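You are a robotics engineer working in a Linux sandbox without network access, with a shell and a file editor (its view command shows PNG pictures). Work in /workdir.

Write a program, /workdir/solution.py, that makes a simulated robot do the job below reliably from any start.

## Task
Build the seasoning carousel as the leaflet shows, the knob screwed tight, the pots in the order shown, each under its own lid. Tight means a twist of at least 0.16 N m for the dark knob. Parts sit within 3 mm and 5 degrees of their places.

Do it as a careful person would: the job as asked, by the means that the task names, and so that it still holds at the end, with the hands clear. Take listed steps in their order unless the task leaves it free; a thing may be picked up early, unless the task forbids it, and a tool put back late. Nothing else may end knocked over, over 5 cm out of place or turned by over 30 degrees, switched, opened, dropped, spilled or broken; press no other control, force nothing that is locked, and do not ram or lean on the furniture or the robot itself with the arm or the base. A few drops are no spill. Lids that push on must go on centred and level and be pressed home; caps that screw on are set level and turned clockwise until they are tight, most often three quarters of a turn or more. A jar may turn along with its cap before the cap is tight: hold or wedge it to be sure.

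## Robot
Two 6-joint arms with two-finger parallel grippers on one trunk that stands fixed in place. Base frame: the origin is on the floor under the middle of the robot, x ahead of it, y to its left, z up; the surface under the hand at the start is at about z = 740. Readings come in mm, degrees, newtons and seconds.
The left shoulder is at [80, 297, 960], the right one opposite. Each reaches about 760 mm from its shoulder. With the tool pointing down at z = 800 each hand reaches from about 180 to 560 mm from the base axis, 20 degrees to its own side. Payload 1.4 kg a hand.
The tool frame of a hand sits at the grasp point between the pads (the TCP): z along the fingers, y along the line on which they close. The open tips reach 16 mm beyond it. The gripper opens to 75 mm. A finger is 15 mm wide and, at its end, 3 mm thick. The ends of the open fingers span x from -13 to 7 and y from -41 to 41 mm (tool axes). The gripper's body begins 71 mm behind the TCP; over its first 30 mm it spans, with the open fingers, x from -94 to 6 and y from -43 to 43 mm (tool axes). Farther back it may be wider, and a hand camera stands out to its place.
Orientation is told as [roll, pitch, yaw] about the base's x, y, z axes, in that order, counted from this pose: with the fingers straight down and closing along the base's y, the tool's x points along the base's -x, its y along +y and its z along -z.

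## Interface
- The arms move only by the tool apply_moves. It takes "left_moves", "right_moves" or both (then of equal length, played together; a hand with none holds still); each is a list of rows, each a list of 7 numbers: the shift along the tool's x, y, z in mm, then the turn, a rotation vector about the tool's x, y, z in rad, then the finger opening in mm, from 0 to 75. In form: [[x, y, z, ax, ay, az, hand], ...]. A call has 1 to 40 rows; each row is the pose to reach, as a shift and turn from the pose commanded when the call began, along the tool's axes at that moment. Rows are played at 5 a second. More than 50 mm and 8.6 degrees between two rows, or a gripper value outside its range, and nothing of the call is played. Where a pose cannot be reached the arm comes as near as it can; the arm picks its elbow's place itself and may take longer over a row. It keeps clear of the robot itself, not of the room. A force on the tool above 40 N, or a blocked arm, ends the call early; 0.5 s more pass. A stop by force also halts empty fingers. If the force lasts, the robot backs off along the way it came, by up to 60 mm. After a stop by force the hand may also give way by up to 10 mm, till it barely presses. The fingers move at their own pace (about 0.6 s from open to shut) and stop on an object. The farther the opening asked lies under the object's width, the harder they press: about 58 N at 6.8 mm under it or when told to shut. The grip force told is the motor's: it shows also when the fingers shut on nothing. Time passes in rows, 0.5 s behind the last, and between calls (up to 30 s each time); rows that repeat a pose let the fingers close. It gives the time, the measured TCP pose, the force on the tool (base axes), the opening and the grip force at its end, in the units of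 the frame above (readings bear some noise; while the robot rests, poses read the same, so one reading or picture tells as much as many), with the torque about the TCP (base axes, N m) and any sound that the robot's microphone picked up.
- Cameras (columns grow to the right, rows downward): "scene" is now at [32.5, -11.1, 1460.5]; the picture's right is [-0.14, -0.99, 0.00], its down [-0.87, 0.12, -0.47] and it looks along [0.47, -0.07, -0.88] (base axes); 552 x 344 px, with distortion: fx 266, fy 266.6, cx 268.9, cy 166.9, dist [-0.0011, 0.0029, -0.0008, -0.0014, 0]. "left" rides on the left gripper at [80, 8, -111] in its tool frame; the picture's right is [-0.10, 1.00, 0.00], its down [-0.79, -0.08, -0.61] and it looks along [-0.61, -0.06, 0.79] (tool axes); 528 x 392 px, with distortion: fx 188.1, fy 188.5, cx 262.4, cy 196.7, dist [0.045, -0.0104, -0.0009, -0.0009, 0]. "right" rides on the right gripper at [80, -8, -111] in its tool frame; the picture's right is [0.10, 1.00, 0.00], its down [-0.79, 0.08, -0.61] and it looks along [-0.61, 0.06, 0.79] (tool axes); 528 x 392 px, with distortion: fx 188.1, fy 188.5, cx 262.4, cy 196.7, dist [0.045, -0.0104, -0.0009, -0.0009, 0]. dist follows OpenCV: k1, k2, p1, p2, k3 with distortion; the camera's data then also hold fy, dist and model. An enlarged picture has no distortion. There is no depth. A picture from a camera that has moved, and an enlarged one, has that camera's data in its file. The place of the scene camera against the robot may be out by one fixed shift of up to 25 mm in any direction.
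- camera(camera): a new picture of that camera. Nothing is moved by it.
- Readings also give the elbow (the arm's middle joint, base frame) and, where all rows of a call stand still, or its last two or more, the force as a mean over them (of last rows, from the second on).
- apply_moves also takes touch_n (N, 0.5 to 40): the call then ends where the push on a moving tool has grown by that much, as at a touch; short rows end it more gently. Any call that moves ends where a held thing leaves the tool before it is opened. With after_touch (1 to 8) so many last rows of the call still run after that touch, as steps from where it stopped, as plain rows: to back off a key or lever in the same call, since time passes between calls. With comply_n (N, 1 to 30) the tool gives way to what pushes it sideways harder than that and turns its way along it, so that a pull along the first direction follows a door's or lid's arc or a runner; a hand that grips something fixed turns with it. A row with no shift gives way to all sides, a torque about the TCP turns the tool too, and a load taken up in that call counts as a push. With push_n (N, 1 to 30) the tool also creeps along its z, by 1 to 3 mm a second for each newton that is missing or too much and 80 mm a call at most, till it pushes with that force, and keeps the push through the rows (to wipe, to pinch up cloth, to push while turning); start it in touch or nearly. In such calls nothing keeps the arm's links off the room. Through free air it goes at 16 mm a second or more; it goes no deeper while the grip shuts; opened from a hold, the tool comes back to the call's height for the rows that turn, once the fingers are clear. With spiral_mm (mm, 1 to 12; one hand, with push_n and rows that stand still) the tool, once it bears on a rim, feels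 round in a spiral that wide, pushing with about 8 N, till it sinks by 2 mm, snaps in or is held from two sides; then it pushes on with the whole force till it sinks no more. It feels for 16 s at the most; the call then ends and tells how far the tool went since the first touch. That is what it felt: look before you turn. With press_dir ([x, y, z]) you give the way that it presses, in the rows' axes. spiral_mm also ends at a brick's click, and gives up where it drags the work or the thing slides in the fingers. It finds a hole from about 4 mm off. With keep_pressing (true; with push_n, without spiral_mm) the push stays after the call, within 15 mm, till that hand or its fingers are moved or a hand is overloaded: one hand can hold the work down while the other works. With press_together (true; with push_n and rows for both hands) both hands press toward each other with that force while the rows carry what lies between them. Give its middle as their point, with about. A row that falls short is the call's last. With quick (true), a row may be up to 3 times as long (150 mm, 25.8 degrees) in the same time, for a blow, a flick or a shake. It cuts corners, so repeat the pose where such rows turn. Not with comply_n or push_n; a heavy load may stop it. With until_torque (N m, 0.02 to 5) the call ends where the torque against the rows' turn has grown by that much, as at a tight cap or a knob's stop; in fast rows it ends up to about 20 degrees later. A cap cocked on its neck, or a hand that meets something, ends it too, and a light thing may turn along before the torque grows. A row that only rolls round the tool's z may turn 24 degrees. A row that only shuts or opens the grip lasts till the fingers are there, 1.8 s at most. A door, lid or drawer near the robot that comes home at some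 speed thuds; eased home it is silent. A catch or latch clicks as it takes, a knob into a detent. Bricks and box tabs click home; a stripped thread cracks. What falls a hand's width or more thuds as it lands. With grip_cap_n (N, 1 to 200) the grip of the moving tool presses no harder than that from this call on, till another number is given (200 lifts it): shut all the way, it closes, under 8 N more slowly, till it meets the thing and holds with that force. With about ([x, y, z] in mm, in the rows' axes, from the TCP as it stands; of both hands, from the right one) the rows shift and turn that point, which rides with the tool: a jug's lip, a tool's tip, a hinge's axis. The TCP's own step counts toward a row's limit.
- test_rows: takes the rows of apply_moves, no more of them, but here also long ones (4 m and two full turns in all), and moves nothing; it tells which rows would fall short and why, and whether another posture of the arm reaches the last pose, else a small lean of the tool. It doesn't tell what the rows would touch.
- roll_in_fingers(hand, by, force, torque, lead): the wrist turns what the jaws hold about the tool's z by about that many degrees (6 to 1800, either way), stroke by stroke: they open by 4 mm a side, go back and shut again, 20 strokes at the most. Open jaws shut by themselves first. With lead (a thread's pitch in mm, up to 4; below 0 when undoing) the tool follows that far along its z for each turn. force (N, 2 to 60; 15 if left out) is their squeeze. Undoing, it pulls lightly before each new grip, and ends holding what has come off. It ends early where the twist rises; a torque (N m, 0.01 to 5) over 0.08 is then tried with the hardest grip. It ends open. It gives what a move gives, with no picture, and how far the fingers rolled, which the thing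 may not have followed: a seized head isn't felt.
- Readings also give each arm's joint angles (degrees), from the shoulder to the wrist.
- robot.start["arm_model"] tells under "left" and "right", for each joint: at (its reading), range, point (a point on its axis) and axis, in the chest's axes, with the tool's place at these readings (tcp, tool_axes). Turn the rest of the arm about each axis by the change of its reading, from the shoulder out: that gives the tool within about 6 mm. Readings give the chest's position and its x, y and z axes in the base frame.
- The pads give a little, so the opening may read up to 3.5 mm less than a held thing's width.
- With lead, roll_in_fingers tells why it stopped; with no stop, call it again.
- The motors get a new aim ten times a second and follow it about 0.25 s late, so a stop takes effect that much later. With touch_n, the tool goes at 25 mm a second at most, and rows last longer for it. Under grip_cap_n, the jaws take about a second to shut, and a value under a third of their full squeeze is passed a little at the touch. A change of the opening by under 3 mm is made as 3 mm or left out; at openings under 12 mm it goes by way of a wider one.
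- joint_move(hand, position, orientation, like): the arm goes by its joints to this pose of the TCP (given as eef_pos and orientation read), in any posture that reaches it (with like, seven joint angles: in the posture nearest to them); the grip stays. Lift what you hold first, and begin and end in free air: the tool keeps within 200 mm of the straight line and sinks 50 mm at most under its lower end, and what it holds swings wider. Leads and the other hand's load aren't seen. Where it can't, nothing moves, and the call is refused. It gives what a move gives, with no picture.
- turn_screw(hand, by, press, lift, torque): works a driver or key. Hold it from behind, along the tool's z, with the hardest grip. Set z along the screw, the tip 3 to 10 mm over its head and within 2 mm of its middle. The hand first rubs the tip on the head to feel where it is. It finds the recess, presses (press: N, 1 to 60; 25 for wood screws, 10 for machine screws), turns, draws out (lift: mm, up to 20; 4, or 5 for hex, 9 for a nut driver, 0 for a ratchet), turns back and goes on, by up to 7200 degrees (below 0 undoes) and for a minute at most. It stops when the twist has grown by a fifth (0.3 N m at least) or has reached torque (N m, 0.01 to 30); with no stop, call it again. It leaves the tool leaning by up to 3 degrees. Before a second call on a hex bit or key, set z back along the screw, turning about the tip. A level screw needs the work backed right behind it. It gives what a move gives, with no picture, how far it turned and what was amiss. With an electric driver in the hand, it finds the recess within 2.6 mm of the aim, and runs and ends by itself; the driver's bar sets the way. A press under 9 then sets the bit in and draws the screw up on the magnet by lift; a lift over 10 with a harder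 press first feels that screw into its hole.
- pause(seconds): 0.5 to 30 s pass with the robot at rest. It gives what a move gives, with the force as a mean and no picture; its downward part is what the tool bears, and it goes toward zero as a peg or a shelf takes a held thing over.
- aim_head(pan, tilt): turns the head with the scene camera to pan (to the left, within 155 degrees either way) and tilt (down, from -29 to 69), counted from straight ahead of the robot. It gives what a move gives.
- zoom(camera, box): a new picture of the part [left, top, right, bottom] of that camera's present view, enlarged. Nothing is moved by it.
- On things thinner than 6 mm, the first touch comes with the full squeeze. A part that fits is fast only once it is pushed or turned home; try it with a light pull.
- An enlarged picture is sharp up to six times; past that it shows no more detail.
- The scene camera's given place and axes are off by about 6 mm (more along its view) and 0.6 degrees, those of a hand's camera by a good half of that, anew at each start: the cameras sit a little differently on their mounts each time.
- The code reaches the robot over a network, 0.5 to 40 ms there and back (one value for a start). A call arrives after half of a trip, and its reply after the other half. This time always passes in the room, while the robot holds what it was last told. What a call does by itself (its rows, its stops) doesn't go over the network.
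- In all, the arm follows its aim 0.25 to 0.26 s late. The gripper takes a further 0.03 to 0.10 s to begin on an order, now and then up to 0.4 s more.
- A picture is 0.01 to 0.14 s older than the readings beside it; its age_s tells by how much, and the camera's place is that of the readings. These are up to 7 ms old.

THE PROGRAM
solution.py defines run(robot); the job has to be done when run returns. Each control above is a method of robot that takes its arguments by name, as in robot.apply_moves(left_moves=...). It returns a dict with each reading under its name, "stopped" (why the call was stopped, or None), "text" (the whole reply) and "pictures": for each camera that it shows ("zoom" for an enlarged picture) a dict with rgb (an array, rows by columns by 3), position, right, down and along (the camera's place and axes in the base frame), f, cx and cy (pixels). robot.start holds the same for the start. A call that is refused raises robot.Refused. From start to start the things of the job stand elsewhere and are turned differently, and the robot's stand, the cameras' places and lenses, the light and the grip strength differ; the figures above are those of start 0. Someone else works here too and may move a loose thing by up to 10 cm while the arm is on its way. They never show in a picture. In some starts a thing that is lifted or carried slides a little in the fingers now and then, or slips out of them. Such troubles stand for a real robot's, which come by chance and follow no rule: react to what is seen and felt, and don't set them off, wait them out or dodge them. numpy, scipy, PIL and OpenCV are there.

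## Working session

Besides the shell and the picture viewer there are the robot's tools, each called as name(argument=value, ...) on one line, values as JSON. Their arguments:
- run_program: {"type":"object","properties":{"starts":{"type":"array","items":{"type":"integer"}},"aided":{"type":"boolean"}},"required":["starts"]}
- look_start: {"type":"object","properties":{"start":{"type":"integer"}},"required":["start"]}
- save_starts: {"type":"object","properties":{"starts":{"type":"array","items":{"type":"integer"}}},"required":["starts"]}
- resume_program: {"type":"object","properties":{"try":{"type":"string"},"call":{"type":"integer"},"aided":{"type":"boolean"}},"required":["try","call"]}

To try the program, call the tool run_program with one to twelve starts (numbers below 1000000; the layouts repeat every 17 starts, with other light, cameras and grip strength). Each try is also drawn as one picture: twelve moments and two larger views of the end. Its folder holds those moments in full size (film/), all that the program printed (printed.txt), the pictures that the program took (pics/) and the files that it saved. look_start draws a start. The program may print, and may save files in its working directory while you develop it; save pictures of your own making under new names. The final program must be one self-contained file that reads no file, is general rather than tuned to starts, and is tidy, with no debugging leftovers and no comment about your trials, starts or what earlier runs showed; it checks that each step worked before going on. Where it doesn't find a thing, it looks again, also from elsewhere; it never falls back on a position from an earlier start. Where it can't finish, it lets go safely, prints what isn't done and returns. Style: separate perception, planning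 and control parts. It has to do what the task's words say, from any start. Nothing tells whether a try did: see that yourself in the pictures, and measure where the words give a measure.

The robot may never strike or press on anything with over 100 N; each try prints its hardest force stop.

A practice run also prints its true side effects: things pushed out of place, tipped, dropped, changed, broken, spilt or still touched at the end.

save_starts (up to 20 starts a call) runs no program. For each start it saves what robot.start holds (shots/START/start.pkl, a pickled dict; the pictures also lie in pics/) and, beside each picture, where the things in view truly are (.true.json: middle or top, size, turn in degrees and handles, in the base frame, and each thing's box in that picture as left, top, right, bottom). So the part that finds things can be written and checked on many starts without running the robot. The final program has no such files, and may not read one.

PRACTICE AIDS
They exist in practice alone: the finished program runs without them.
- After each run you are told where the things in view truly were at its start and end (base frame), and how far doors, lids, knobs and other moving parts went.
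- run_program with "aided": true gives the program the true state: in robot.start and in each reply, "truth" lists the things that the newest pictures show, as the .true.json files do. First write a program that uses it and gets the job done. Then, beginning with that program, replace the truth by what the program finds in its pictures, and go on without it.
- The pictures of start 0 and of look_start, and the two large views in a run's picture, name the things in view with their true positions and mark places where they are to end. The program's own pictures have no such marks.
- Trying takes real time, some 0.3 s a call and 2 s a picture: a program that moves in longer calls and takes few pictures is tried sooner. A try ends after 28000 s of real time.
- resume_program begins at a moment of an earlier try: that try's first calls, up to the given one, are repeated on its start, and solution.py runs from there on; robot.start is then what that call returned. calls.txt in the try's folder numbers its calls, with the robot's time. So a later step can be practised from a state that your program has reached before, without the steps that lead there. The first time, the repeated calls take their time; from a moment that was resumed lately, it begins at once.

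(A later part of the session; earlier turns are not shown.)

```bash
cd /workdir; cat src/f_control.py
```

```text
# =====================================================================================
# Control: the arms and the head
# =====================================================================================

class Trouble(Exception):
    """A step didn't go as planned."""


class DeadEnd(Trouble):
    """Trying again wouldn't help."""


class Friction:
    """How far each joint's command must lead its reading: a bias, and a dead band on either side of it.

    Both depend on the weight that the joint bears; what is left over is learnt from move to move.
    """

    STIFFNESS = np.array([80, 80, 80, 10, 10, 10])
    BIAS = np.radians([0, -0.18, -0.04, 0, 0, 0])
    BAND, BAND_BY_WEIGHT = np.radians([[0.22, 0.2, 0.3, 0.45, 0.48, 0.36], [0, 0.078, 0.04, 0.15, 0, 0]])
    SCATTER, TOOL_SCATTER = np.radians([0.06, 0.12, 0.12, 0.18, 0.12, 0.12]), 0.9

    def __init__(self, model):
        self.model, self.state = model, np.c_[self.BIAS, np.zeros(6)]
        self.covariance = np.tile(np.diag(np.radians([0.2, 0.1]) ** 2), (6, 1, 1))

    def lead(self, joints, sides):
        bias = self.state[:, 0] - self.model.torques(joints, 0) / self.STIFFNESS
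        return bias + sides * (self.state[:, 1] + self.BAND + self.BAND_BY_WEIGHT * np.abs(self.model.torques(joints)))

    def sides(self, joints, lead):
        """Where in its dead band each joint rests, from -1 to 1."""
        middle = self.lead(joints, 0)
        return np.clip((lead - middle) / (self.lead(joints, 1) - middle), -1, 1)

    def doubt(self, bias, band=0.0):
        self.covariance += np.diag([bias ** 2, band ** 2])

    def learn(self, joints, lead, sides, moved):
        surprise = np.clip(lead - self.lead(joints, sides), -0.6 * DEG, 0.6 * DEG)
        by_shift = np.linalg.pinv(self.model.kinematics.jacobian(joints))[:, :3]
        scatter = self.SCATTER ** 2 + ((self.TOOL_SCATTER * by_shift) ** 2).sum(axis=1)
        for k in np.flatnonzero(moved):
            row = np.array([1.0, sides[k]])
            gain = self.covariance[k] @ row / (row @ self.covariance[k] @ row + scatter[k])
            self.state[k] += gain * surprise[k]
            self.covariance[k] -= np.outer(gain, row @ self.covariance[k])
        self.state[:, 1] = np.maximum(self.state[:, 1], -0.4 * self.BAND)


class Arm:
    """One arm: keeps track of its commanded pose, and makes up for its joints' friction."""

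    STILL, RATE, ROW_TIME = 0.05 * DEG, 55 * DEG, 0.2
    SUBSETS = np.array(list(itertools.product((0.0, 1.0), repeat=6)))

    def __init__(self, robot, hand):
        start = robot.start
        self.robot, self.hand, self.side = robot, hand, 1 if hand == "left" else -1
        chest = pose(start["chest position"], np.transpose(start["chest axes"]))
        self.kinematics = Kinematics(start["arm_model"][hand], chest)
        self.model = ArmModel(self.kinematics)
        self.friction = Friction(self.model)
        self.command = read_pose(start, hand)
        self.told_mount = inverse(self.command) @ camera_pose(start["pictures"][hand])
        self.sighted, self.sightings = start, 1
        self.tool = Body(self.command)
        self.camera = Body(self.told_mount, self.tool)
        self.grip, self.held, self.parked = 75.0, None, False
        self.park_pose = pose([100, 526 * self.side, 1000], leaning(80 * DEG * self.side, 0))
        self._take(start)

    def _take(self, reply):
        self.reply, self.opening = reply, reply[f"{self.hand}_grip_width"]
        self._locate(self.kinematics.read(reply, self.hand))

    def _locate(self, joints):
        self.joints = joints
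        self.model.arrive(self.joints)
        self.tool.local = self.model.tool(self.joints)

    @property
    def lead(self):
        return self.kinematics.solve(self.command) - self.joints

    @property
    def sides(self):
        return self.friction.sides(self.joints, self.lead)

    @property
    def holds(self):
        return self.held is not None and self.opening > HANDLING[self.held.kind].width - 5.5

    def resting(self, share=0.0):
        """The command at which the joints stay where they are, with only a share of their present push."""
        return self.kinematics.forward(self.joints + self.friction.lead(self.joints, share * self.sides))

    def set_command(self, told):
        """Goes by the joints, with the elbow up, to a pose as the robot reads it."""
        like = np.array(self.reply[f"{self.hand}_joint angles"])
        like[self.kinematics.used] = self.kinematics.solve(told) / DEG
        self._take(self.robot.joint_move(hand=self.hand, position=told[:3, 3].tolist(),
                                         orientation=orientation_of(told), like=like.tolist()))
        self.command = told

    def rest(self):
        self._take(self.robot.pause(seconds=0.7))

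    def play(self, poses, **options):
        """Plays commanded poses as rows; tells why the robot stopped them, if it did."""
        rows, before = [], self.command
        for target in poses:
            step = twist_between(before, target)
            count = int(max(np.linalg.norm(step[:3]) / 48, np.linalg.norm(step[3:]) / (8.2 * DEG))) + 1
            rows += [blend(before, target, (k + 1) / count) for k in range(count)]
            before = target
        for first in range(0, len(rows), 40):
            moves = [[*twist_between(self.command, row).tolist(), self.grip] for row in rows[first:first + 40]]
            self._take(self.robot.apply_moves(**{f"{self.hand}_moves": moves}, **options))
            self.command = rows[first + len(moves) - 1]
            stopped = self.reply["stopped"]
            if stopped:
                note("stopped", stopped, self.reply["text"][:300])  # dbg
                self.command = read_pose(self.reply, self.hand)
                self.set_command(self.resting())
                return stopped
        return None

    def _commands(self, path, speed):
        """Commanded poses that take the joints along a path with a soft start and end, and the joints' last ways."""
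        path = np.vstack([self.joints, path])
        path[1:, 2] = np.maximum(path[1:, 2], self.kinematics.straight + self.kinematics.LEAST_BEND)
        tools = self.kinematics.forward(path)
        shifts = np.linalg.norm(np.diff(tools[:, :3, 3], axis=0), axis=1)
        turns = np.linalg.norm(np.diff(tools[:, :3, :3], axis=0), axis=(1, 2)) / np.sqrt(2)
        times = np.maximum(np.maximum(shifts, turns * 300) / speed, np.abs(np.diff(path, axis=0)).max(axis=1) / self.RATE)
        along = np.r_[0, np.cumsum(times / self.ROW_TIME + 1e-9)]
        rows = np.arange(1, int(along[-1] + 2.7) + 1)
        pace = np.cumsum(np.minimum(np.minimum(rows, rows[::-1]) / 3, 1))
        steps = np.stack([np.interp(pace / pace[-1] * along[-1], along, column) for column in path.T], axis=1)
        sides, anchor, ways = self.sides, self.joints, []
        idle = np.ptp(path, axis=0) < self.STILL
        for joints in steps:
            moving = (np.abs(joints - anchor) > 0.2 * self.STILL) & ~idle
            sides, anchor = np.where(moving, np.sign(joints - anchor), sides), np.where(moving, joints, anchor)
            ways.append(sides)
        commands = np.where(idle, self.joints + self.lead, steps + self.friction.lead(steps, np.array(ways)))
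        commands = np.clip(commands, *(self.kinematics.limits + (0.3 * DEG, -0.3 * DEG)).T)
        return self.kinematics.forward(np.vstack([commands, commands[-1:]])), sides, idle

    def follow(self, path, speed, free=True):
        """Takes the joints along a path at a speed in mm/s; in free air, learns their friction from it."""
        before, self.parked = self.joints, False
        was = self.kinematics.solve(self.command)  # dbg
        poses, sides, idle = self._commands(path, speed)
        stopped = self.play(poses)
        if stopped:
            raise Trouble(f"the {self.hand} arm was stopped ({stopped})")
        travel = min(np.linalg.norm(self.joints - before), 1)
        self.friction.doubt((0.03 + 0.15 * travel) * DEG, (0.005 + 0.04 * travel) * DEG)
        if free:
            self.friction.learn(self.joints, self.lead, sides, ~idle)
        record(self.hand, self.held and self.held.kind, free, before, was, self.kinematics.solve(poses), np.atleast_2d(path)[-1], self.joints, sides, idle, self.model.torques(self.joints))  # dbg
        note("follow", self.hand, len(poses), "miss", (np.atleast_2d(path)[-1] - self.joints) / DEG, "sides", sides, "lead", self.lead / DEG, "F", self.reply[self.hand + "_force"], level=2)  # dbg

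    def travel(self, tools, speed=None, free=True):
        self.follow(self.model.joints(tools)[0], speed or (150 if self.held else 210), free)

    def slide(self, goal, speed=60, free=True):
        self.travel(straight(self.tool.pose, goal), speed, free)

    def park(self, things):
        if not self.parked:
            self.travel(route(self, self.park_pose, things, 25, 30))
            self.parked = True

    def twist(self, point):
        """The torque, in N m, with which the hand turns clockwise about the plumb line through a point."""
        lever = (self.tool.position - point) / 1000
        return (self.reply[f"{self.hand}_torque"] + np.cross(lever, self.reply[f"{self.hand}_force"]))[2]

    def aim(self, goal, point):
        """A short move toward a pose, by those joints that bring a point of the tool most surely to its place."""
        effect = self.kinematics.jacobian(self.joints, point) / np.c_[[0.5, 0.5, 1.5, 0.6 * DEG, 0.6 * DEG, 2 * DEG]]
        wanted, sides = self.model.joints(goal)[0] - self.joints, self.sides
        steps = np.linalg.pinv(effect * self.SUBSETS[:, None, :], 1e-4) @ (effect @ wanted)
        scatter = np.radians(0.06 + 0.07 * np.abs(np.sign(steps) - sides)) * self.SUBSETS
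        costs = (((wanted - steps) @ effect.T) ** 2).sum(axis=1) + (scatter ** 2 @ (effect ** 2).sum(axis=0))
        steps = steps[np.where(np.abs(steps - wanted).max(axis=1) < 3 * DEG, costs, np.inf).argmin()]
        if np.abs(steps).max() > self.STILL:
            self.follow(self.joints + steps, 60)

    def offset(self, goal, point):
        """How far a point of the tool is from where it would be at a pose."""
        return apply(self.tool.pose, point) - apply(goal, point)

    def settle(self, goal, point, tolerance, tries=3):
        for _ in range(tries):
            if np.linalg.norm(self.offset(goal, point) * (1, 1, 0.6)) < tolerance:
                break
            self.aim(goal, point)

    def set_grip(self, opening, relax=False, **options):
        """Moves the fingers; with relax, the arm first stops pressing on what it touches."""
        if relax:
            self.play([self.resting(0.6)])
        self.grip = float(np.clip(opening, 0, 75))
        self.play([self.command] * 2, **options)

    def hold(self, part):
        self.held, self.model.load = part, HANDLING[part.kind].mass if part else 0.0
        self.friction.doubt(0.1 * DEG)

    def cover(self, view, margin):
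        """Marks the arm's pixels in a view."""
        pieces = hand_pieces(self.hand, self.opening)
        own = view.camera is self.camera
        for piece in pieces[:-2] if own else pieces:
            view.cover(apply(self.tool.pose, piece), margin)
        joints = self.model.skeleton(self.joints)
        for k in () if own else range(1, 5):
            view.cover(joints[k:k + 2], 50 + margin)

    def view(self, box=None):
        """A picture of the hand's camera, or of a part of its field."""
        if box is None:
            picture = self.robot.camera(camera=self.hand)["pictures"][self.hand]
        else:
            picture = self.robot.zoom(camera=self.hand, box=box)["pictures"]["zoom"]
        if self.sighted is not self.reply:
            self.sighted, self.sightings = self.reply, self.sightings + 1
            mount = inverse(self.kinematics.forward(self.joints)) @ camera_pose(picture)
            self.told_mount = blend(self.told_mount, mount, 1 / self.sightings)
        self._locate(self.kinematics.solve(camera_pose(picture) @ inverse(self.told_mount)))
        return View(picture, self.camera)


class Head:
    """The scene camera."""

    FOCAL = 1000.0
    STRIPS = ((0.31, 1.08), (-0.03, 0.95), (-0.37, 0.54))

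    def __init__(self, robot, pan, tilt):
        self.robot = robot
        robot.aim_head(pan=pan, tilt=tilt)
        picture = robot.camera(camera="scene")["pictures"]["scene"]
        self.camera = Body(camera_pose(picture))
        self.whole = View(picture, self.camera)

    def _zoom(self, middle, focal):
        size = np.array([self.whole.width, self.whole.height], float)
        half = size / 2 * min(self.whole.focal[0] / focal, 1)
        middle = np.clip(middle, half, size - half)
        return self.robot.zoom(camera="scene", box=np.r_[middle - half, middle + half].tolist())["pictures"]["zoom"]

    def panorama(self):
        """The table and the leaflet, put together from enlarged pictures."""
        focal, (cx, cy) = self.whole.focal[0], self.whole.centre
        width, tiles = self.whole.width * focal / self.FOCAL, []
        for down, half in self.STRIPS:
            left, right = max(cx - half * focal, 0), min(cx + half * focal, self.whole.width)
            for column in np.linspace(left + width / 2, right - width / 2, int(np.ceil((right - left) / width))):
                tiles.append(self._zoom((column, cy + down * focal), self.FOCAL))
        return View(stitch(tiles), self.camera)

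    def close_up(self, point, radius):
        distance = np.linalg.norm(point - self.camera.position)
        focal = min(0.5 * self.whole.height * distance / radius, 6 * self.whole.focal[0])
        return View(self._zoom(self.whole.pixels(point), focal), self.camera)
```

```bash
cd /workdir; cat src/g_job.py
```

```text
class Eyes:
    """Keeps what is known of the room, and of the hands' true places, up to date with the cameras."""

    LOOKOUTS = (((400, 150, 930), -24, 10), ((430, 400, 900), -15, 25), ((520, 0, 900), -8, 30))
    SEARCH = (((330, 120, 900), -20, 0), ((380, 420, 900), 10, 10), ((600, 400, 900), 5, 35), ((620, 170, 900), -35, 35))
    HEAD_AIMS = ((0, 55), (6, 52), (-6, 57))
    FINGER_BOX = [176, 140, 352, 270]
    HEAD_SPREAD = np.array([13, 13, 18, 0.012, 0.012, 0.012])

    def __init__(self, robot, arms, world):
        self.robot, self.arms, self.world = robot, arms, world
        self.head = self.order = None

    def first_survey(self):
        """Finds the things and reads the leaflet; if the base or the leaflet doesn't show, turns the head and tries again."""
        for pan, tilt in self.HEAD_AIMS:
            for body in self.world.all:
                self.world.forget(body)
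            self.head = Head(self.robot, pan, tilt)
            view = self.head.panorama()
            self.world.find_missing(view, self.HEAD_SPREAD, 30.0)
            self.order = read_leaflet(view)
            note("survey, missing", [body.name for body in self.world.missing], self.order)  # dbg
            show(view, self.world.things, "survey")  # dbg
            dump(DEV.job, None, [view], {})  # dbg
            if self.order and self.world.base.local is not None:
                return
        raise Trouble("the base or the leaflet isn't to be seen")

    def survey(self, seated):
        """Parks the arms, checks the loose things and some seated ones, and looks for what is missing."""
        world = self.world
        for arm in self.arms:
            arm.park(world.things)
        view = self.head.panorama()
        dump(DEV.job, None, [view], {})  # dbg
        world.verify(view, self.HEAD_SPREAD / 100, seated)
        lost = [body.name for body in world.missing]  # dbg
        world.find_missing(view, self.HEAD_SPREAD / 100)
        note("survey, lost", lost, "missing", [body.name for body in world.missing])  # dbg
        show(view, world.things, "survey")  # dbg

    def _visit(self, arm, lookout):
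        (x, y, z), azimuth, lean = lookout
        goal = pose((x, y * arm.side, z), leaning(azimuth * arm.side * DEG, lean * DEG))
        arm.travel(route(arm, goal, self.world.things, 30, 40))
        arm.rest()

    def calibrate(self, arm):
        """Learns where a hand and its camera truly are, from a few looks over the table."""
        mounted = False
        for lookout in self.LOOKOUTS:
            self._visit(arm, lookout)
            mounted = mounted or calibrate_mount(arm.view(self.FINGER_BOX), arm.tool, arm.opening)
            self.look(arm, {})
        arm.park(self.world.things)

    def search(self, wanted):
        """Looks for missing parts from elsewhere, with the hands' cameras."""
        for arm in self.arms:
            for lookout in self.SEARCH:
                if any(part.local is not None for part in wanted):
                    break
                self._visit(arm, lookout)
                fit = self.look(arm, {})
                if fit:
                    self.world.find_missing(fit.views[0], np.zeros(6))
            arm.park(self.world.things)

    def _fit(self, arm, loose, from_head):
        views, things = [arm.view()], self.world.things
        arm.cover(views[0], 2)
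        if from_head is not None:
            views.append(self.head.close_up(from_head.position, from_head.shape.radius + 25))
            arm.cover(views[1], 5)
            loose = {**loose, self.head.camera: self.HEAD_SPREAD / 200}
        spread = arm.model.spread(arm.joints)
        doubt = np.sqrt(np.diag(spread)[3:].max())
        dump(DEV.job, arm, views, loose)  # dbg
        before = {body: body.pose for body in [arm.tool, *loose]}  # dbg
        if doubt > 0.7 * DEG:
            fixed = [body for body in things if body is not arm.held]
            arm.tool.local = search_turn(views[0], fixed, min(3 * doubt, 10 * DEG)) @ arm.tool.local
        for body in loose:
            if body is arm.held:
                search_slide(views[0], body, things)
            elif body.kind == "platter" and body.parent is self.world.base:
                search_spin(views[0], body, things)
        fit = Fit(views, things, {arm.tool: spread, **loose}, reaches=(12, 9, 6, 4, 3, 2, 2))
        note("look %.2f %d" % (fit.agreement(), sum(fit.support.values())), *["| %s %.2f %s" % (body.name, fit.agreement(body) if body.kind else fit.surprise(body), twist_between(before[body], body.pose) / np.r_[1, 1, 1, DEG, DEG, DEG]) for body in before if body is not self.head.camera and body.kind != "base"])  # dbg
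        for view in views:  # dbg
            show(view, things, "look")  # dbg
        return fit

    def look(self, arm, loose, from_head=None):
        """Sets a hand's pose and those of some loose things right by the hand's camera; gives the fit, if it is good.

        A picture that is far from what was expected may have caught the arm before it was at rest, and is taken again.
        """
        before = {body: body.local for body in [self.head.camera, *loose]}
        for attempt in range(3):
            if attempt == 2:
                arm.model.loosen()
            fit = self._fit(arm, loose, from_head)
            moved = [None] + [body for body in self.world.loose if body in fit.samples]
            agreement = max(fit.agreement(*(other for other in fit.samples if other is not body)) for body in moved)
            if agreement > 0.55 and (attempt or fit.surprise(arm.tool) < 4):
                arm.model.learn(arm.joints, arm.tool.pose, fit.spread(arm.tool))
                return fit
            for body, local in before.items():
                body.local = local
            arm.rest()
        return None


def grip_spread(part, scale):
    """The covariance of a held part's pose: it can slide and swing between the pads."""
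    lever = np.block([[np.eye(3), np.cross(np.eye(3), apply(inverse(part.local), PAD_MIDDLE))], [np.zeros((3, 3)), np.eye(3)]])
    own = lever @ np.kron(np.eye(2), part.local[:3, :3].T)
    swing = 0.0 if part.shape.sphere else DEG
    spread = own @ np.diag(np.square([2, 0.4, 2, 0.6 * swing, 2.5 * swing, 0.6 * swing])) @ own.T
    spread[5, 5] += (2 * swing) ** 2
    return spread * scale ** 2


def support_spreads(seat):
    """The things under a seat, and how far they may be from where they are thought to be."""
    return {body: [0.3, 0.3, 0.2, 0.1 * DEG, 0.1 * DEG, 2 * DEG * (body.kind in ("cage", "platter"))]
            for body in seat.lineage()[1:]}


class Hands:
    """Takes parts up, sets them on their seats and screws the knob down, checking each by sight and touch."""

    TIGHT = 0.25  # N m beyond the joints' friction
    SCREW_GRIP = 36.0  # N; the pads slip on the knob at about 0.35 N m

    def __init__(self, arms, world, eyes):
        self.arms, self.world, self.eyes = arms, world, eyes
        self.doubted = set()

    def approach(self, arm, goal):
        for other in self.arms:
            if other is not arm:
                other.park(self.world.things)
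        arm.travel(route(arm, goal, self.world.things))

    def check_place(self, arm, part):
        """Looks at a loose part under the hand, and makes sure that neither it nor a thing near it was moved."""
        fit = self.eyes.look(arm, {part: resting_spread(part.pose, 2.0)})
        if not fit:
            raise Trouble(f"the {arm.hand} camera doesn't show what it should")
        for body in self.world.loose:
            least = (0.35 if body is part else 0.2) - 0.2 * (body in self.doubted)
            near = np.linalg.norm(body.position - part.position) < body.shape.radius + 150
            if near and (body is part or fit.samples.get(body, 0) > 12) and fit.agreement(body) < least:
                self.doubted.add(body)
                raise Trouble(f"the {body.name} isn't where it was")

    def pick(self, move):
        arm, part, handling = move.arm, move.part, HANDLING[move.part.kind]

        def grasp(height):
            return shifted(grasp_poses(part.kind, part.position, move.pick), UP * height)
        point = PAD_MIDDLE
        over = part.shape.height - handling.tip
        arm.grip = handling.width + 2 * FINGER_ROOM
        self.approach(arm, grasp(over + 22))
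        for height in (over + 6, over / 2):
            self.check_place(arm, part)
            arm.aim(grasp(height), point)
            arm.settle(grasp(height), point, 2.5)
        arm.aim(grasp(0), point)
        arm.settle(grasp(0), point, 1.5)
        note("grasp off", arm.offset(grasp(0), point))  # dbg
        arm.set_grip(handling.width - 9, grip_cap_n=200)
        note("width", arm.opening, arm.reply[arm.hand + "_finger_force"])  # dbg
        if abs(arm.opening + 1.5 - handling.width) > 3.5:
            arm.set_grip(handling.width + 2 * FINGER_ROOM)
            raise Trouble(f"the fingers missed the {part.name}")
        part.attach(arm.tool)
        axis = part.local[:3, 2]
        middle = part.local[:3, 3] + axis * ((PAD_MIDDLE - part.local[:3, 3]) @ axis)
        part.local = turned(shifted(part.local, (0, -middle[1], 0)), np.cross(axis, axis * (1, 0, 1)), middle * (1, 0, 1))
        arm.hold(part)
        self.doubted.clear()

    def align(self, move):
        """Brings a held part over its seat, looking and correcting on the way down; tells whether it got there."""
        arm, part, seat, handling = move.arm, move.part, move.seat, HANDLING[move.part.kind]
        tolerance = handling.tolerance if seat.parent else 4.0

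        def goal(height):
            return shifted(entering_pose(part, seat, move.put), UP * (entry_height(seat) + height))
        height = 24
        self.approach(arm, goal(height))
        for turn in range(6):
            if not arm.holds:
                raise Trouble(f"the {part.name} slipped out")
            loose = {part: grip_spread(part, 0.5 if turn else 1), **support_spreads(seat)}
            if not self.eyes.look(arm, loose, part if part.shape.radius > 30 and seat.parent else None):
                raise Trouble(f"the {arm.hand} camera doesn't show what it should")
            point = apply(part.local, UP * part.shape.sphere)
            offset = arm.offset(goal(height), point)
            note("align", height, offset, "tilt %.1f" % (tilt_of(part.pose) / DEG))  # dbg
            if height <= 6 and np.linalg.norm(offset[:2]) < tolerance + 0.15 * turn:
                break
            height = 13 if height > 13 and np.linalg.norm(offset[:2]) > 4 else 5
            arm.aim(goal(height), point)
            arm.settle(goal(height), point, tolerance, 2)
            if height == 5 and tolerance > 1.2:
                break
        return np.linalg.norm(arm.offset(goal(height), point)[:2]) < tolerance + 2

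    def lower(self, move):
        """Lets a held part straight down, in steps short enough to meet a rim gently; tells whether it went in."""
        arm, part, seat = move.arm, move.part, move.seat
        point = apply(part.local, UP * part.shape.sphere)
        if release_height(part.kind, seat):
            goal = shifted(placing_pose(part, seat, move.put), UP * release_height(part.kind, seat))
            arm.aim(goal, point)
            arm.settle(goal, point, 1.8)
            note("release at", arm.offset(goal, point))  # dbg
            return np.linalg.norm(arm.offset(goal, point)[:2]) < 4

        def height(tool):
            return apply(tool, point)[2] - part.shape.sphere - seat.position[2]
        level, end = arm.tool.pose, -2.0
        if dips(seat):
            level = placing_pose(part, seat, move.put)
            dipped = shifted(entering_pose(part, seat, move.put), UP * (entry_height(seat) - 4.5))
            forward = np.cross(dipped[:3, 1], UP)
            arm.slide(dipped, 30, free=False)
            note("dipped", arm.offset(dipped, point), arm.reply[arm.hand + "_force"])  # dbg
            arm.slide(shifted(dipped, forward * (SHORT["lid"] + 2.5) - UP * 2), 20, free=False)
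            note("forward", part.position - seat.position, arm.reply[arm.hand + "_force"])  # dbg
        for stop in [*np.arange(entry_height(seat) - 7, end + 4, -18), end]:
            arm.slide(shifted(level, UP * (stop - height(level))), free=False)
            reached = height(arm.tool.pose)
            note("lower to %.1f: %.1f" % (stop, reached), (part.position - seat.position)[:2], arm.reply[arm.hand + "_force"])  # dbg
            if reached > max(stop, 0) + 4:
                return not seat.parent or reached < entry_height(seat) - 8
        return True

    def release(self, arm, part):
        """Opens the fingers and lifts them off a part."""
        arm.set_grip(HANDLING[part.kind].width + 2 * FINGER_ROOM - 4, relax=True)
        arm.hold(None)
        if part.parent is arm.tool:
            part.attach(None)
        arm.slide(shifted(arm.tool.pose, UP * (part.shape.height - HANDLING[part.kind].tip + 15)), 100)

    def check_seat(self, move):
        """Looks whether a part sits on its seat; one that doesn't stays loose where it is."""
        arm, part, seat = move.arm, move.part, move.seat
        part.local = upright(seat.position, yaw_of(part.pose))
        if not seat.parent:
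            self.eyes.look(arm, {part: resting_spread(part.pose, 2.5)})
            return
        part.attach(seat.parent)
        if part.shape.sphere:
            return
        fit = self.eyes.look(arm, {part: [2, 2, 3, 3 * DEG, 3 * DEG, 3 * DEG], **support_spreads(seat)}, part)
        offset = part.position - seat.position
        note("seated", part.name, offset, "tilt %.1f" % (tilt_of(part.pose) / DEG))  # dbg
        if not fit or fit.agreement(part) < 0.4:
            raise Trouble(f"the {part.name} doesn't show on its seat")
        if np.linalg.norm(offset) > 3 or tilt_of(part.pose) > 5 * DEG:
            part.attach(None)
            raise Trouble(f"the {part.name} isn't home")
        part.local = seat.local @ upright((0, 0, 0), yaw_of(part.local))

    def put(self, move):
        for _ in range(4):
            if self.align(move) and self.lower(move):
                break
        else:
            raise Trouble(f"the {move.part.name} doesn't go in")
        self.release(move.arm, move.part)
        self.check_seat(move)

    def stroke(self, arm, knob, sweep, grip):
        """Turns the hand about the knob with a grip, and back open; gives the twist, infinite if the pads rolled off."""
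        width, grasps = HANDLING["knob"].width, grasp_poses("knob", knob.position, sweep)
        arm.settle(grasps[0], PAD_MIDDLE, 1.5)
        if grip:
            arm.set_grip(width - 9, grip_cap_n=grip)
            if abs(arm.opening - width) > 3:
                raise Trouble("the fingers missed the knob")
        twist = np.inf
        with contextlib.suppress(Trouble):
            arm.travel(grasps, 200, free=not grip)
            if np.linalg.norm(arm.offset(grasps[-1], PAD_MIDDLE)[:2]) < 7:
                twist = arm.twist(knob.position)
        note("stroke", len(sweep), grip, "twist %.2f" % twist, "z %.1f" % (knob.local[2, 3] - 66.8), arm.offset(grasps[-1], PAD_MIDDLE), arm.opening, arm.reply[arm.hand + "_finger_force"], "lead5 %.1f" % (arm.lead[5] / DEG))  # dbg
        if grip:
            arm.set_grip(width + 14, relax=True)
        arm.travel(grasps[(sweep * arm.tool.pose[:3, :3]).sum(axis=(1, 2)).argmax()::-1], 240)
        return twist

    def tighten(self, arm, knob, sweep):
        """Runs the knob down with long strokes; once it is stiff, short ones tighten it and measure the twist."""
        loose, short = {knob: [0, 0, 1.2, 0, 0, 0]}, sweep[:6]
        arm.grip = HANDLING["knob"].width + 14
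        self.approach(arm, shifted(grasp_poses("knob", knob.position, sweep[0]), UP * 35))
        self.eyes.look(arm, loose)
        idle = min(self.stroke(arm, knob, short, 0), 0.15)
        firm, stiff, grip = 0, False, self.SCREW_GRIP
        for count in range(int(10 * 360 / (5 * len(sweep) - 5)) + 25):
            if count % 4 == 0:
                self.eyes.look(arm, loose)
                stiff |= knob.local[2, 3] < SEAT_HEIGHTS["knob"] + 0.8
            twist = self.stroke(arm, knob, short if stiff else sweep, grip) - idle
            firm = firm + 1 if stiff and self.TIGHT < twist < np.inf else 0
            if firm == 2:
                break
            if stiff and 0.6 * self.TIGHT < twist <= self.TIGHT:
                grip += 8
            stiff = twist > 0.4 * self.TIGHT
        self.release(arm, knob)
        self.eyes.look(arm, loose, knob)
        note("knob z %.1f" % (knob.local[2, 3] - 66.8), firm)  # dbg
        if firm < 2 or knob.local[2, 3] > SEAT_HEIGHTS["knob"] + 3:
            raise Trouble("the knob doesn't screw home")


# =====================================================================================
# The job
# =====================================================================================

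class Job:
    """Works through the leaflet's steps, and takes up again those that didn't hold."""

    SETBACKS = 12

    def __init__(self, robot):
        self.robot, self.world = robot, World()
        self.arms = [Arm(robot, hand) for hand in HANDS]
        self.eyes = Eyes(robot, self.arms, self.world)
        self.hands = Hands(self.arms, self.world, self.eyes)
        self.move, self.unchecked, self.tight = None, [], False

    def steps(self):
        """The leaflet's steps, each as a list of groups of like parts; the far pots come first."""
        world, order = self.world, self.eyes.order or dict.fromkeys(HUES, 0.0)
        colours = sorted(order, key=lambda colour: -np.cos(order[colour]))
        return [[[world.bush]], [[world.cage]], [world.balls], [[world.platter]], [[world.knob]],
                [[world.pots[colour]] for colour in colours], [[world.lids[colour]] for colour in colours]]

    def seats(self, part):
        """The free seats that a part may take."""
        world = self.world
        if part.kind == "ball":
            seats = [seat_on(world.cage, "ball", hole) for hole in HOLES]
            return [seat for seat in seats
                    if not any(ball.parent and np.allclose(ball.local[:2, 3], seat.local[:2, 3], atol=5) for ball in world.balls)]
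        if part.kind == "pot":
            placed = [pot for pot in world.pots.values() if pot.parent is world.platter]
            turn = -yaw_of(world.platter.pose)
            if placed:
                turn = np.arctan2(placed[0].local[1, 3], placed[0].local[0, 3]) - self.eyes.order[placed[0].colour]
            direction = rotation(UP * (self.eyes.order[part.colour] + turn))[:2, 0]
            return [seat_on(world.platter, "pot", POCKETS[(POCKETS @ direction).argmax()])]
        return [seat_on(world.pots[part.colour] if part.kind == "lid" else world.base, part.kind)]

    def seek(self, parts):
        """Looks for missing parts with the hands and with the head in turn, till one of them shows."""
        for look_again in (lambda: self.eyes.search(parts), self.inspect) * 2:
            look_again()
            if any(part.local is not None for part in parts):
                return
        raise DeadEnd(f"the {parts[0].name} isn't to be seen")

    def bring(self, parts):
        """Makes the next move that brings one of some like parts to its seat."""
        found = [part for part in parts if part.local is not None]
        if not found:
            self.seek(parts)
            return
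        move = Planner(self.arms, self.world.things).next_move(found, self.seats(found[0]))
        if move is None:
            raise DeadEnd(f"the {found[0].name} is out of reach")
        note("MOVE", move.part.name, move.arm.hand, "cost %.1f" % move.cost, describe(move.pick), describe(move.put), move.part.position, "->", move.seat.position)  # dbg
        self.move = move
        self.hands.pick(move)
        self.unchecked.append(move.part)
        self.hands.put(move)

    def screw(self):
        plan = Planner(self.arms, self.world.things).stroke(self.world.knob)
        if plan is None:
            raise DeadEnd("the knob is out of reach")
        arm, sweep = plan
        note("SCREW", arm.hand, describe(sweep[0]), describe(sweep[-1]))  # dbg
        self.hands.tighten(arm, self.world.knob, sweep)
        self.tight = True

    def inspect(self):
        """Surveys the table, with the parts that were set down since the last time and the tops of the pots."""
        world = self.world
        tops = [world.lids[colour] if world.lids[colour].parent else world.pots[colour] for colour in HUES]
        self.eyes.survey({*self.unchecked, *tops})
        self.unchecked = []

    def advance(self):
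        """Does the next thing that is still to do; tells whether there was one."""
        for step in self.steps():
            for group in step:
                parts = [part for part in group if part.parent is None]
                if parts:
                    self.bring(parts)
                    return True
            if any(part in self.unchecked for group in step for part in group):
                self.inspect()
                return True
            if step[0][0] is self.world.knob and not self.tight:
                self.screw()
                return True
        return False

    def free_hands(self):
        """Sets down what a hand still holds; a part that has left the hand over its seat is looked for there."""
        for arm in self.arms:
            part, move = arm.held, self.move
            if part and arm.holds:
                with contextlib.suppress(Trouble):
                    self.hands.put(Planner(self.arms, self.world.things).set_aside(move))
            if arm.held:
                over_seat = np.linalg.norm((part.position - move.seat.position)[:2]) < 12
                self.hands.release(arm, part)
                if over_seat:
                    with contextlib.suppress(Trouble):
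                        self.hands.check_seat(move)
                else:
                    self.world.forget(part)
            if arm.grip < arm.opening - 3:
                arm.set_grip(arm.opening + 12, relax=True)

    def prepare(self):
        for arm in self.arms:
            arm.set_command(arm.park_pose)
            arm.parked = True
        self.eyes.first_survey()
        for arm in self.arms[::-1]:
            self.eyes.calibrate(arm)

    def build(self):
        """Goes on till all is done; after too many setbacks, raises the last of them."""
        setbacks, upset = 0, False
        while True:
            try:
                if upset:
                    self.free_hands()
                    self.inspect()
                    upset = False
                checkpoint(self)  # dbg
                if not self.advance():
                    return
            except (Trouble, self.robot.Refused) as trouble:
                note("TROUBLE", trouble)  # dbg
                setbacks, upset = setbacks + 1, True
                if setbacks > self.SETBACKS or isinstance(trouble, DeadEnd):
                    raise

    def withdraw(self):
        with contextlib.suppress(Trouble, self.robot.Refused):
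            self.free_hands()
        for arm in self.arms:
            with contextlib.suppress(Trouble, self.robot.Refused):
                arm.park(self.world.things)

    def undone(self):
        parts = [part.name for step in self.steps() for group in step for part in group if part.parent is None]
        return parts + ["tightening the knob"] * (not self.tight)


def run(robot):
    job = Job(robot)
    DEV.job = job  # dbg
    try:
        job.prepare()
        job.build()
        print("The carousel is built.")
    except (Trouble, robot.Refused) as trouble:
        job.withdraw()
        print(f"Gave up: {trouble}. Not done: {', '.join(job.undone())}.")
```

```bash
cd /workdir; cat src/c_find.py
```

```text
def stitch(tiles):
    """One picture from enlarged pictures of a camera that hasn't moved."""
    focal = tiles[0]["f"]
    spans = np.array([[(-t["cx"], -t["cy"]), (t["rgb"].shape[1] - t["cx"], t["rgb"].shape[0] - t["cy"])]
                      for t in tiles]) * np.array([focal / t["f"] for t in tiles])[:, None, None]
    corner = np.floor(spans[:, 0].min(axis=0))
    size = tuple((spans[:, 1].max(axis=0) - corner).astype(int))
    total, weight = np.zeros(size[::-1] + (3,), np.float32), np.zeros(size[::-1], np.float32)
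    for tile in tiles:
        scale = focal / tile["f"]
        warp = np.array([[scale, 0, -corner[0] - scale * tile["cx"]], [0, scale, -corner[1] - scale * tile["cy"]]])
        rows, columns = (np.minimum(np.arange(n), np.arange(n)[::-1]) + 0.5 for n in tile["rgb"].shape[:2])
        share = cv2.warpAffine(np.outer(rows, columns).astype(np.float32), warp, size)
        total += share[..., None] * cv2.warpAffine(tile["rgb"].astype(np.float32), warp, size, flags=cv2.INTER_CUBIC,
                                                   borderMode=cv2.BORDER_REPLICATE)
        weight += share
    return {"rgb": np.clip(total / np.maximum(weight, 1e-6)[..., None], 0, 255), "f": focal, "cx": -corner[0],
            "cy": -corner[1], "blank": weight <= 0}


class Finder:
    """Looks for parts in a view, among the edges that the known things don't explain."""

    AREA = ((170, 835), (-720, 720))

    def __init__(self, view, known):
        self.view, self.palette, self.known = view, Palette(view), []
        self.field = view.edge_field().copy()
        for body in known:
            self.explain(body)

    def explain(self, body):
        self.known.append(body)
        points, _ = visible_outline(self.view, body, self.known, 1.0)
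        if body.shape.radius < 30 and len(points):
            hull = cv2.convexHull(self.view.pixels(points).astype(np.int32))
            cv2.fillConvexPoly(self.field, hull, (0, 0))
        for column, row in np.round(self.view.pixels(points)).astype(int).tolist():
            cv2.circle(self.field, (column, row), 3, (0, 0), -1)

    def rest_height(self, spots, shape):
        """The height at which a small part would lie at these spots of the table."""
        height = np.full(len(spots), TABLE)
        for body in self.known if shape.radius < 30 else ():
            if body.shape.radius > 30:
                local = apply(inverse(body.pose), spots)
                height = np.maximum(height, body.position[2] + body.shape.top(local, 0.3 * shape.radius))
        return height

    def proposals(self, shape, postures, count):
        """The likeliest poses for a shape that lies in one of some postures, best first."""
        view, eye = self.view, self.view.camera.position
        step, cell = (1.5, 36.0) if shape.radius < 30 else (4.5, 72.0)
        field = self.field if shape.radius < 30 else cv2.GaussianBlur(self.field, (0, 0), 3) * 2
        spots = np.stack(np.meshgrid(*(np.arange(*span, step) for span in self.AREA), [TABLE]), -1).reshape(-1, 3)
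        size = int(2.2 * shape.radius / view.mm_per_pixel(spots.mean(axis=0))) | 1
        busy = cv2.blur(np.linalg.norm(self.field, axis=2), (size, size))
        pixels = view.pixels(spots + UP * (shape.height / 2 + 5))
        spots, pixels = spots[view.shows(pixels)], pixels[view.shows(pixels)].astype(int)
        spots = spots[busy[pixels[:, 1], pixels[:, 0]] > 3.0 / size]
        spots[:, 2] = self.rest_height(spots, shape)
        cells = np.floor(spots[:, :2] / cell) @ (1, 1000)
        found = []
        for members in (spots[cells == label] for label in np.unique(cells)):
            middle = members.mean(axis=0)
            anchors = view.pixels(members + UP * shape.height / 2) - view.pixels(middle + UP * shape.height / 2)
            for posture in postures:
                place = shifted(posture, middle)
                points, directions = shape.outline(apply(inverse(place), eye), max(shape.radius / 5, 3.0))
                pixels = view.pixels(apply(place, points))
                tx, ty = unit(view.pixels(apply(place, points + 0.1 * directions)) - pixels).T
                seen = view.sample(field, anchors[:, None] + pixels)
                scores = np.maximum(seen[..., 0] * (ty * ty - tx * tx) - seen[..., 1] * 2 * tx * ty, -0.1).mean(axis=1)
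                found.append((scores.max(), shifted(posture, members[scores.argmax()])))
        best = []
        for score, place in sorted(found, key=lambda entry: -entry[0]):
            if len(best) < count and all(np.linalg.norm(place[:2, 3] - other[:2, 3]) > shape.radius
                                         for _, other in best):
                best.append((score, place))
        return best

    def find(self, wanted, postures):
        """Places as many as can be found of some parts of one kind, and returns these."""
        kind, shape = wanted[0].kind, wanted[0].shape
        candidates = []
        for score, place in self.proposals(shape, postures, len(wanted) + (10 if shape.radius < 30 else 0)):
            trial = Body(place, kind=kind)
            if shape.radius < 30:
                if shape.sphere and centre_on_glint(self.view, trial) < 1.35:
                    continue
                fit = Fit([self.view], [trial], {trial: resting_spread(place, 1.5)}, self.known, reaches=(3, 2, 2))
                look = self.palette.look(trial, self.known)
                if fit.agreement() < 0.55 or score < 0.3 or not (look and look.suits(kind)):
                    continue
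                score, trial.colour = score + fit.agreement(), look.colour
            elif score < 0.5:
                continue
            candidates.append((score, trial))
        found = []
        for _, trial in sorted(candidates, key=lambda entry: -entry[0]):
            for body in wanted:
                if body not in found and body.colour in (None, trial.colour):
                    body.parent, body.local = None, trial.local
                    found.append(body)
                    self.explain(body)
                    break
        return found


def centre_on_glint(view, ball):
    """Slides a ball under the glint of the light overhead; tells how much that outshines the ball round it."""
    middle = apply(ball.pose, UP * ball.shape.sphere)
    glint = middle + ball.shape.sphere * unit(UP + unit(view.camera.position - middle))
    steps = np.arange(-7, 7.1, 0.5)
    shifts = np.stack(np.meshgrid(steps, steps, [0.0]), -1)[:, :, 0]
    brightness = cv2.GaussianBlur(view.sample(view.image, view.pixels(glint + shifts)).sum(axis=2), (0, 0), 3)
    shift = shifts.reshape(-1, 3)[brightness.argmax()]
    ball.local = shifted(ball.local, shift)
    around = view.sample(view.image, view.pixels(glint + shift + ring(4.5, 16) @ view.camera.pose[:3, :2].T))
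    return brightness.max() / np.percentile(around.sum(axis=1), 70)


def resting_spread(place, sideways, turn=0.05, height=0.0):
    """The covariance, along its own axes, of a thing that can only slide and turn on what it lies on."""
    own = np.kron(np.eye(2), place[:3, :3].T)
    return own @ np.diag(np.square([sideways, sideways, height, 0, 0, turn])) @ own.T


HUES = {"red": 5.0, "yellow": 47.0, "green": 137.0, "blue": 218.0}


class Look:
    """The colours within a part's outline: hue in degrees, saturation, and brightness against the table."""

    def __init__(self, pixels):
        hue, saturation, brightness = pixels.T
        saturation = saturation * (brightness > 0.12)
        strongest = hue[np.argsort(-saturation)[:len(hue) // 8 + 1]]
        mean = np.angle(np.exp(1j * strongest * DEG).mean()) / DEG
        self.colour = min(HUES, key=lambda name: abs(wrap(HUES[name] - mean, 360)))
        self.coloured = (saturation > 0.4).mean()
        self.brightness = np.median(brightness)

    def suits(self, kind):
        return {"pot": self.brightness > 0.35 and self.coloured > 0.02,
                "lid": self.brightness > 0.35 and self.coloured > 0.5,
                "bush": self.brightness > 0.3 and self.coloured > 0.4 and self.colour == "yellow",
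                "knob": self.brightness < 0.55,
                "ball": self.coloured < 0.45}[kind]


class Palette:
    """A view's colours, with the light's cast taken out by way of the table's known tint."""

    def __init__(self, view):
        self.view = view
        spots = np.stack(np.meshgrid(np.arange(250, 800, 15), np.arange(-450, 450, 15), [TABLE]), -1)
        pixels = view.pixels(spots.reshape(-1, 3))
        table = np.median(view.sample(view.image, pixels[view.shows(pixels)]), axis=0)
        balanced = (view.image + 3) / (table + 3) * np.array([0.86, 1.0, 0.86], np.float32)
        self.hsv = cv2.cvtColor(balanced, cv2.COLOR_RGB2HSV)

    def look(self, body, others):
        points, _ = visible_outline(self.view, body, others, 2.0)
        inside = np.zeros(self.hsv.shape[:2], np.uint8)
        if len(points) > 2:
            cv2.fillConvexPoly(inside, cv2.convexHull(np.round(self.view.pixels(points)).astype(np.int32)), 1)
        inside = cv2.erode(inside, np.ones((3, 3), np.uint8)) > 0
        return Look(self.hsv[inside]) if inside.any() else None

    def blobs(self, colour, rows):
        """Middles and radii of the patches of one colour in the picture's top rows."""
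        hue, saturation, brightness = np.moveaxis(self.hsv[:rows], -1, 0)
        mask = (np.abs(wrap(hue - HUES[colour], 360)) < (20 if colour == "red" else 35)) \
            & (saturation > 0.35) & (brightness > 0.12)
        mask = cv2.morphologyEx(mask.astype(np.uint8), cv2.MORPH_CLOSE, np.ones((3, 3), np.uint8))
        _, _, stats, middles = cv2.connectedComponentsWithStats(mask)
        return [(complex(x, -y), np.sqrt(area / np.pi)) for (x, y), area in zip(middles[1:], stats[1:, 4]) if area > 40]


def read_leaflet(view):
    """The direction from the spindle to each colour's pot, as the leaflet's view from above shows it.

    There the red, green and blue pots are three corners of a square; yellow takes the fourth.
    """
    palette, names = Palette(view), ("red", "green", "blue")
    rows = int(view.pixels(np.array([850.0, 0.0, TABLE]))[1])
    best, order = 0.2, None
    for trio in itertools.product(*(palette.blobs(name, rows) for name in names)):
        spots, radii = (np.array(column) for column in zip(*trio))
        for corner in range(3):
            a, b = spots[corner - 1] - spots[corner], spots[corner - 2] - spots[corner]
            misfit = min(abs(a - 1j * b), abs(a + 1j * b)) / (abs(a) + 1) + np.abs(radii / (abs(a) + 1) - 0.26).max()
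            if misfit < best:
                rays = np.append(spots, spots[corner] + a + b) - (spots[corner] + (a + b) / 2)
                best, order = misfit, dict(zip(names + ("yellow",), np.angle(rays) - np.pi / 2))
    return order


SEAT_HEIGHTS = {"bush": 12.0, "cage": 17.0, "ball": -5.0, "platter": 32.0, "knob": 66.8, "pot": 6.0, "lid": 35.6}
THREAD = 7.7  # how far over its seat the knob rests before it is screwed down


def seat_on(parent, kind, spot=(0.0, 0.0)):
    return Body(upright((*spot, SEAT_HEIGHTS[kind] + THREAD * (kind == "knob"))), parent, kind=kind)


class World:
    """What is known of the things on the table, in a frame whose floor is the table's top."""

    def __init__(self):
        def part(kind, name=None, colour=None):
            return Body(None, name=name or kind, kind=kind, colour=colour)
        self.platter, self.base, self.cage, self.tray = map(part, ("platter", "base", "cage", "tray"))
        self.pots = {colour: part("pot", f"{colour} pot", colour) for colour in HUES}
        self.lids = {colour: part("lid", f"{colour} lid", colour) for colour in HUES}
        self.bush, self.knob = part("bush"), part("knob")
        self.balls = [part("ball", f"ball {k + 1}") for k in range(len(HOLES))]
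        self.all = [self.platter, self.base, self.cage, self.tray, *self.pots.values(), *self.lids.values(),
                    self.bush, self.knob, *self.balls]

    @property
    def things(self):
        return [body for body in self.all if body.local is not None]

    @property
    def missing(self):
        return [body for body in self.all if body.local is None]

    @property
    def loose(self):
        return [body for body in self.things if body.parent is None and body is not self.base]

    def forget(self, body):
        for other in [other for other in self.things if body in other.lineage()]:
            other.parent = other.local = None

    def free_play(self, body):
        """The spread of the cage or the platter that a body is or rides on: these spin freely on the bush."""
        return {other: [0, 0, 0, 0, 0, 2 * DEG] for other in body.lineage()
                if other.parent is self.base and other.kind in ("cage", "platter")}

    def settle(self, view, camera_spread, sideways, reaches):
        """Sets a camera and the things that can move right by a view."""
        loose = {body: resting_spread(body.pose, sideways, 0.08) for body in self.loose}
        if sideways > 5 and self.base.local is not None:
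            loose[self.base] = resting_spread(self.base.pose, sideways)
        for body in (self.cage, self.platter):
            loose.update(self.free_play(body))
        return Fit([view], self.things, {view.camera: camera_spread, **loose}, reaches=reaches)

    def find_missing(self, view, camera_spread, sideways=1.0):
        finder = Finder(view, self.things)
        for kind, group in itertools.groupby(self.missing, key=lambda body: body.kind):
            shape = SHAPES[kind]
            yaws = np.arange(0, shape.period, 7.5 * DEG) if shape.period else [0.0]
            if finder.find(list(group), [upright((0, 0, 0), yaw) for yaw in yaws]) and shape.radius > 30:
                self.settle(view, camera_spread, sideways, (9, 6, 4, 3, 2))
                finder = Finder(view, self.things)
        self.settle(view, camera_spread, sideways, (3, 2, 2))

    def count_balls(self, view):
        """Takes those of the cage's holes as filled that show a ball's glint."""
        spare = [ball for ball in self.balls if ball.parent is self.cage or ball.local is None]
        for ball in spare:
            self.forget(ball)
        for hole in HOLES:
            seat, trial = seat_on(self.cage, "ball", hole), seat_on(self.cage, "ball", hole)
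            glint = centre_on_glint(view, trial)
            note("hole %.1f %.1f" % (glint, np.linalg.norm(trial.position - seat.position)), level=2)  # dbg
            if glint > 1.5 and np.linalg.norm(trial.position - seat.position) < 4 and spare:
                spare[0].parent, spare[0].local = self.cage, seat.local
                del spare[0]

    def verify(self, view, camera_spread, seated):
        """Forgets the loose things, and those of some seated ones, that a view of the whole table doesn't bear out."""
        for body in (self.cage, self.platter):
            if body.parent is self.base:
                search_spin(view, body, self.things)
        fit, palette = self.settle(view, camera_spread, 1.0, (12, 8, 5, 3, 2)), Palette(view)
        gone = [body for body in self.loose if fit.samples.get(body, 0) >= 10 and fit.agreement(body) < 0.45]
        note("loose", *["%s %.2f" % (body.name, fit.agreement(body)) for body in self.loose if fit.agreement(body) < 0.65])  # dbg
        for body in seated:
            if body.parent and body.kind != "ball":
                fit = Fit([view], [body], {body: [0.7, 0.7, 0.7, DEG, DEG, DEG]}, self.things, (3, 2, 2))
                fit.undo()
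                look = body.shape.radius < 30 and palette.look(body, self.things)
                note("verify", body.name, fit.samples.get(body), "%.2f" % fit.agreement(), look and "%s %s %.2f %.2f" % (look.suits(body.kind), look.colour, look.coloured, look.brightness))  # dbg
                if fit.agreement() < 0.45 or look and not look.suits(body.kind):
                    gone.append(body)
        for body in gone:
            self.forget(body)
        if self.cage.parent is self.base and self.platter.parent is not self.base:
            self.count_balls(view)
```

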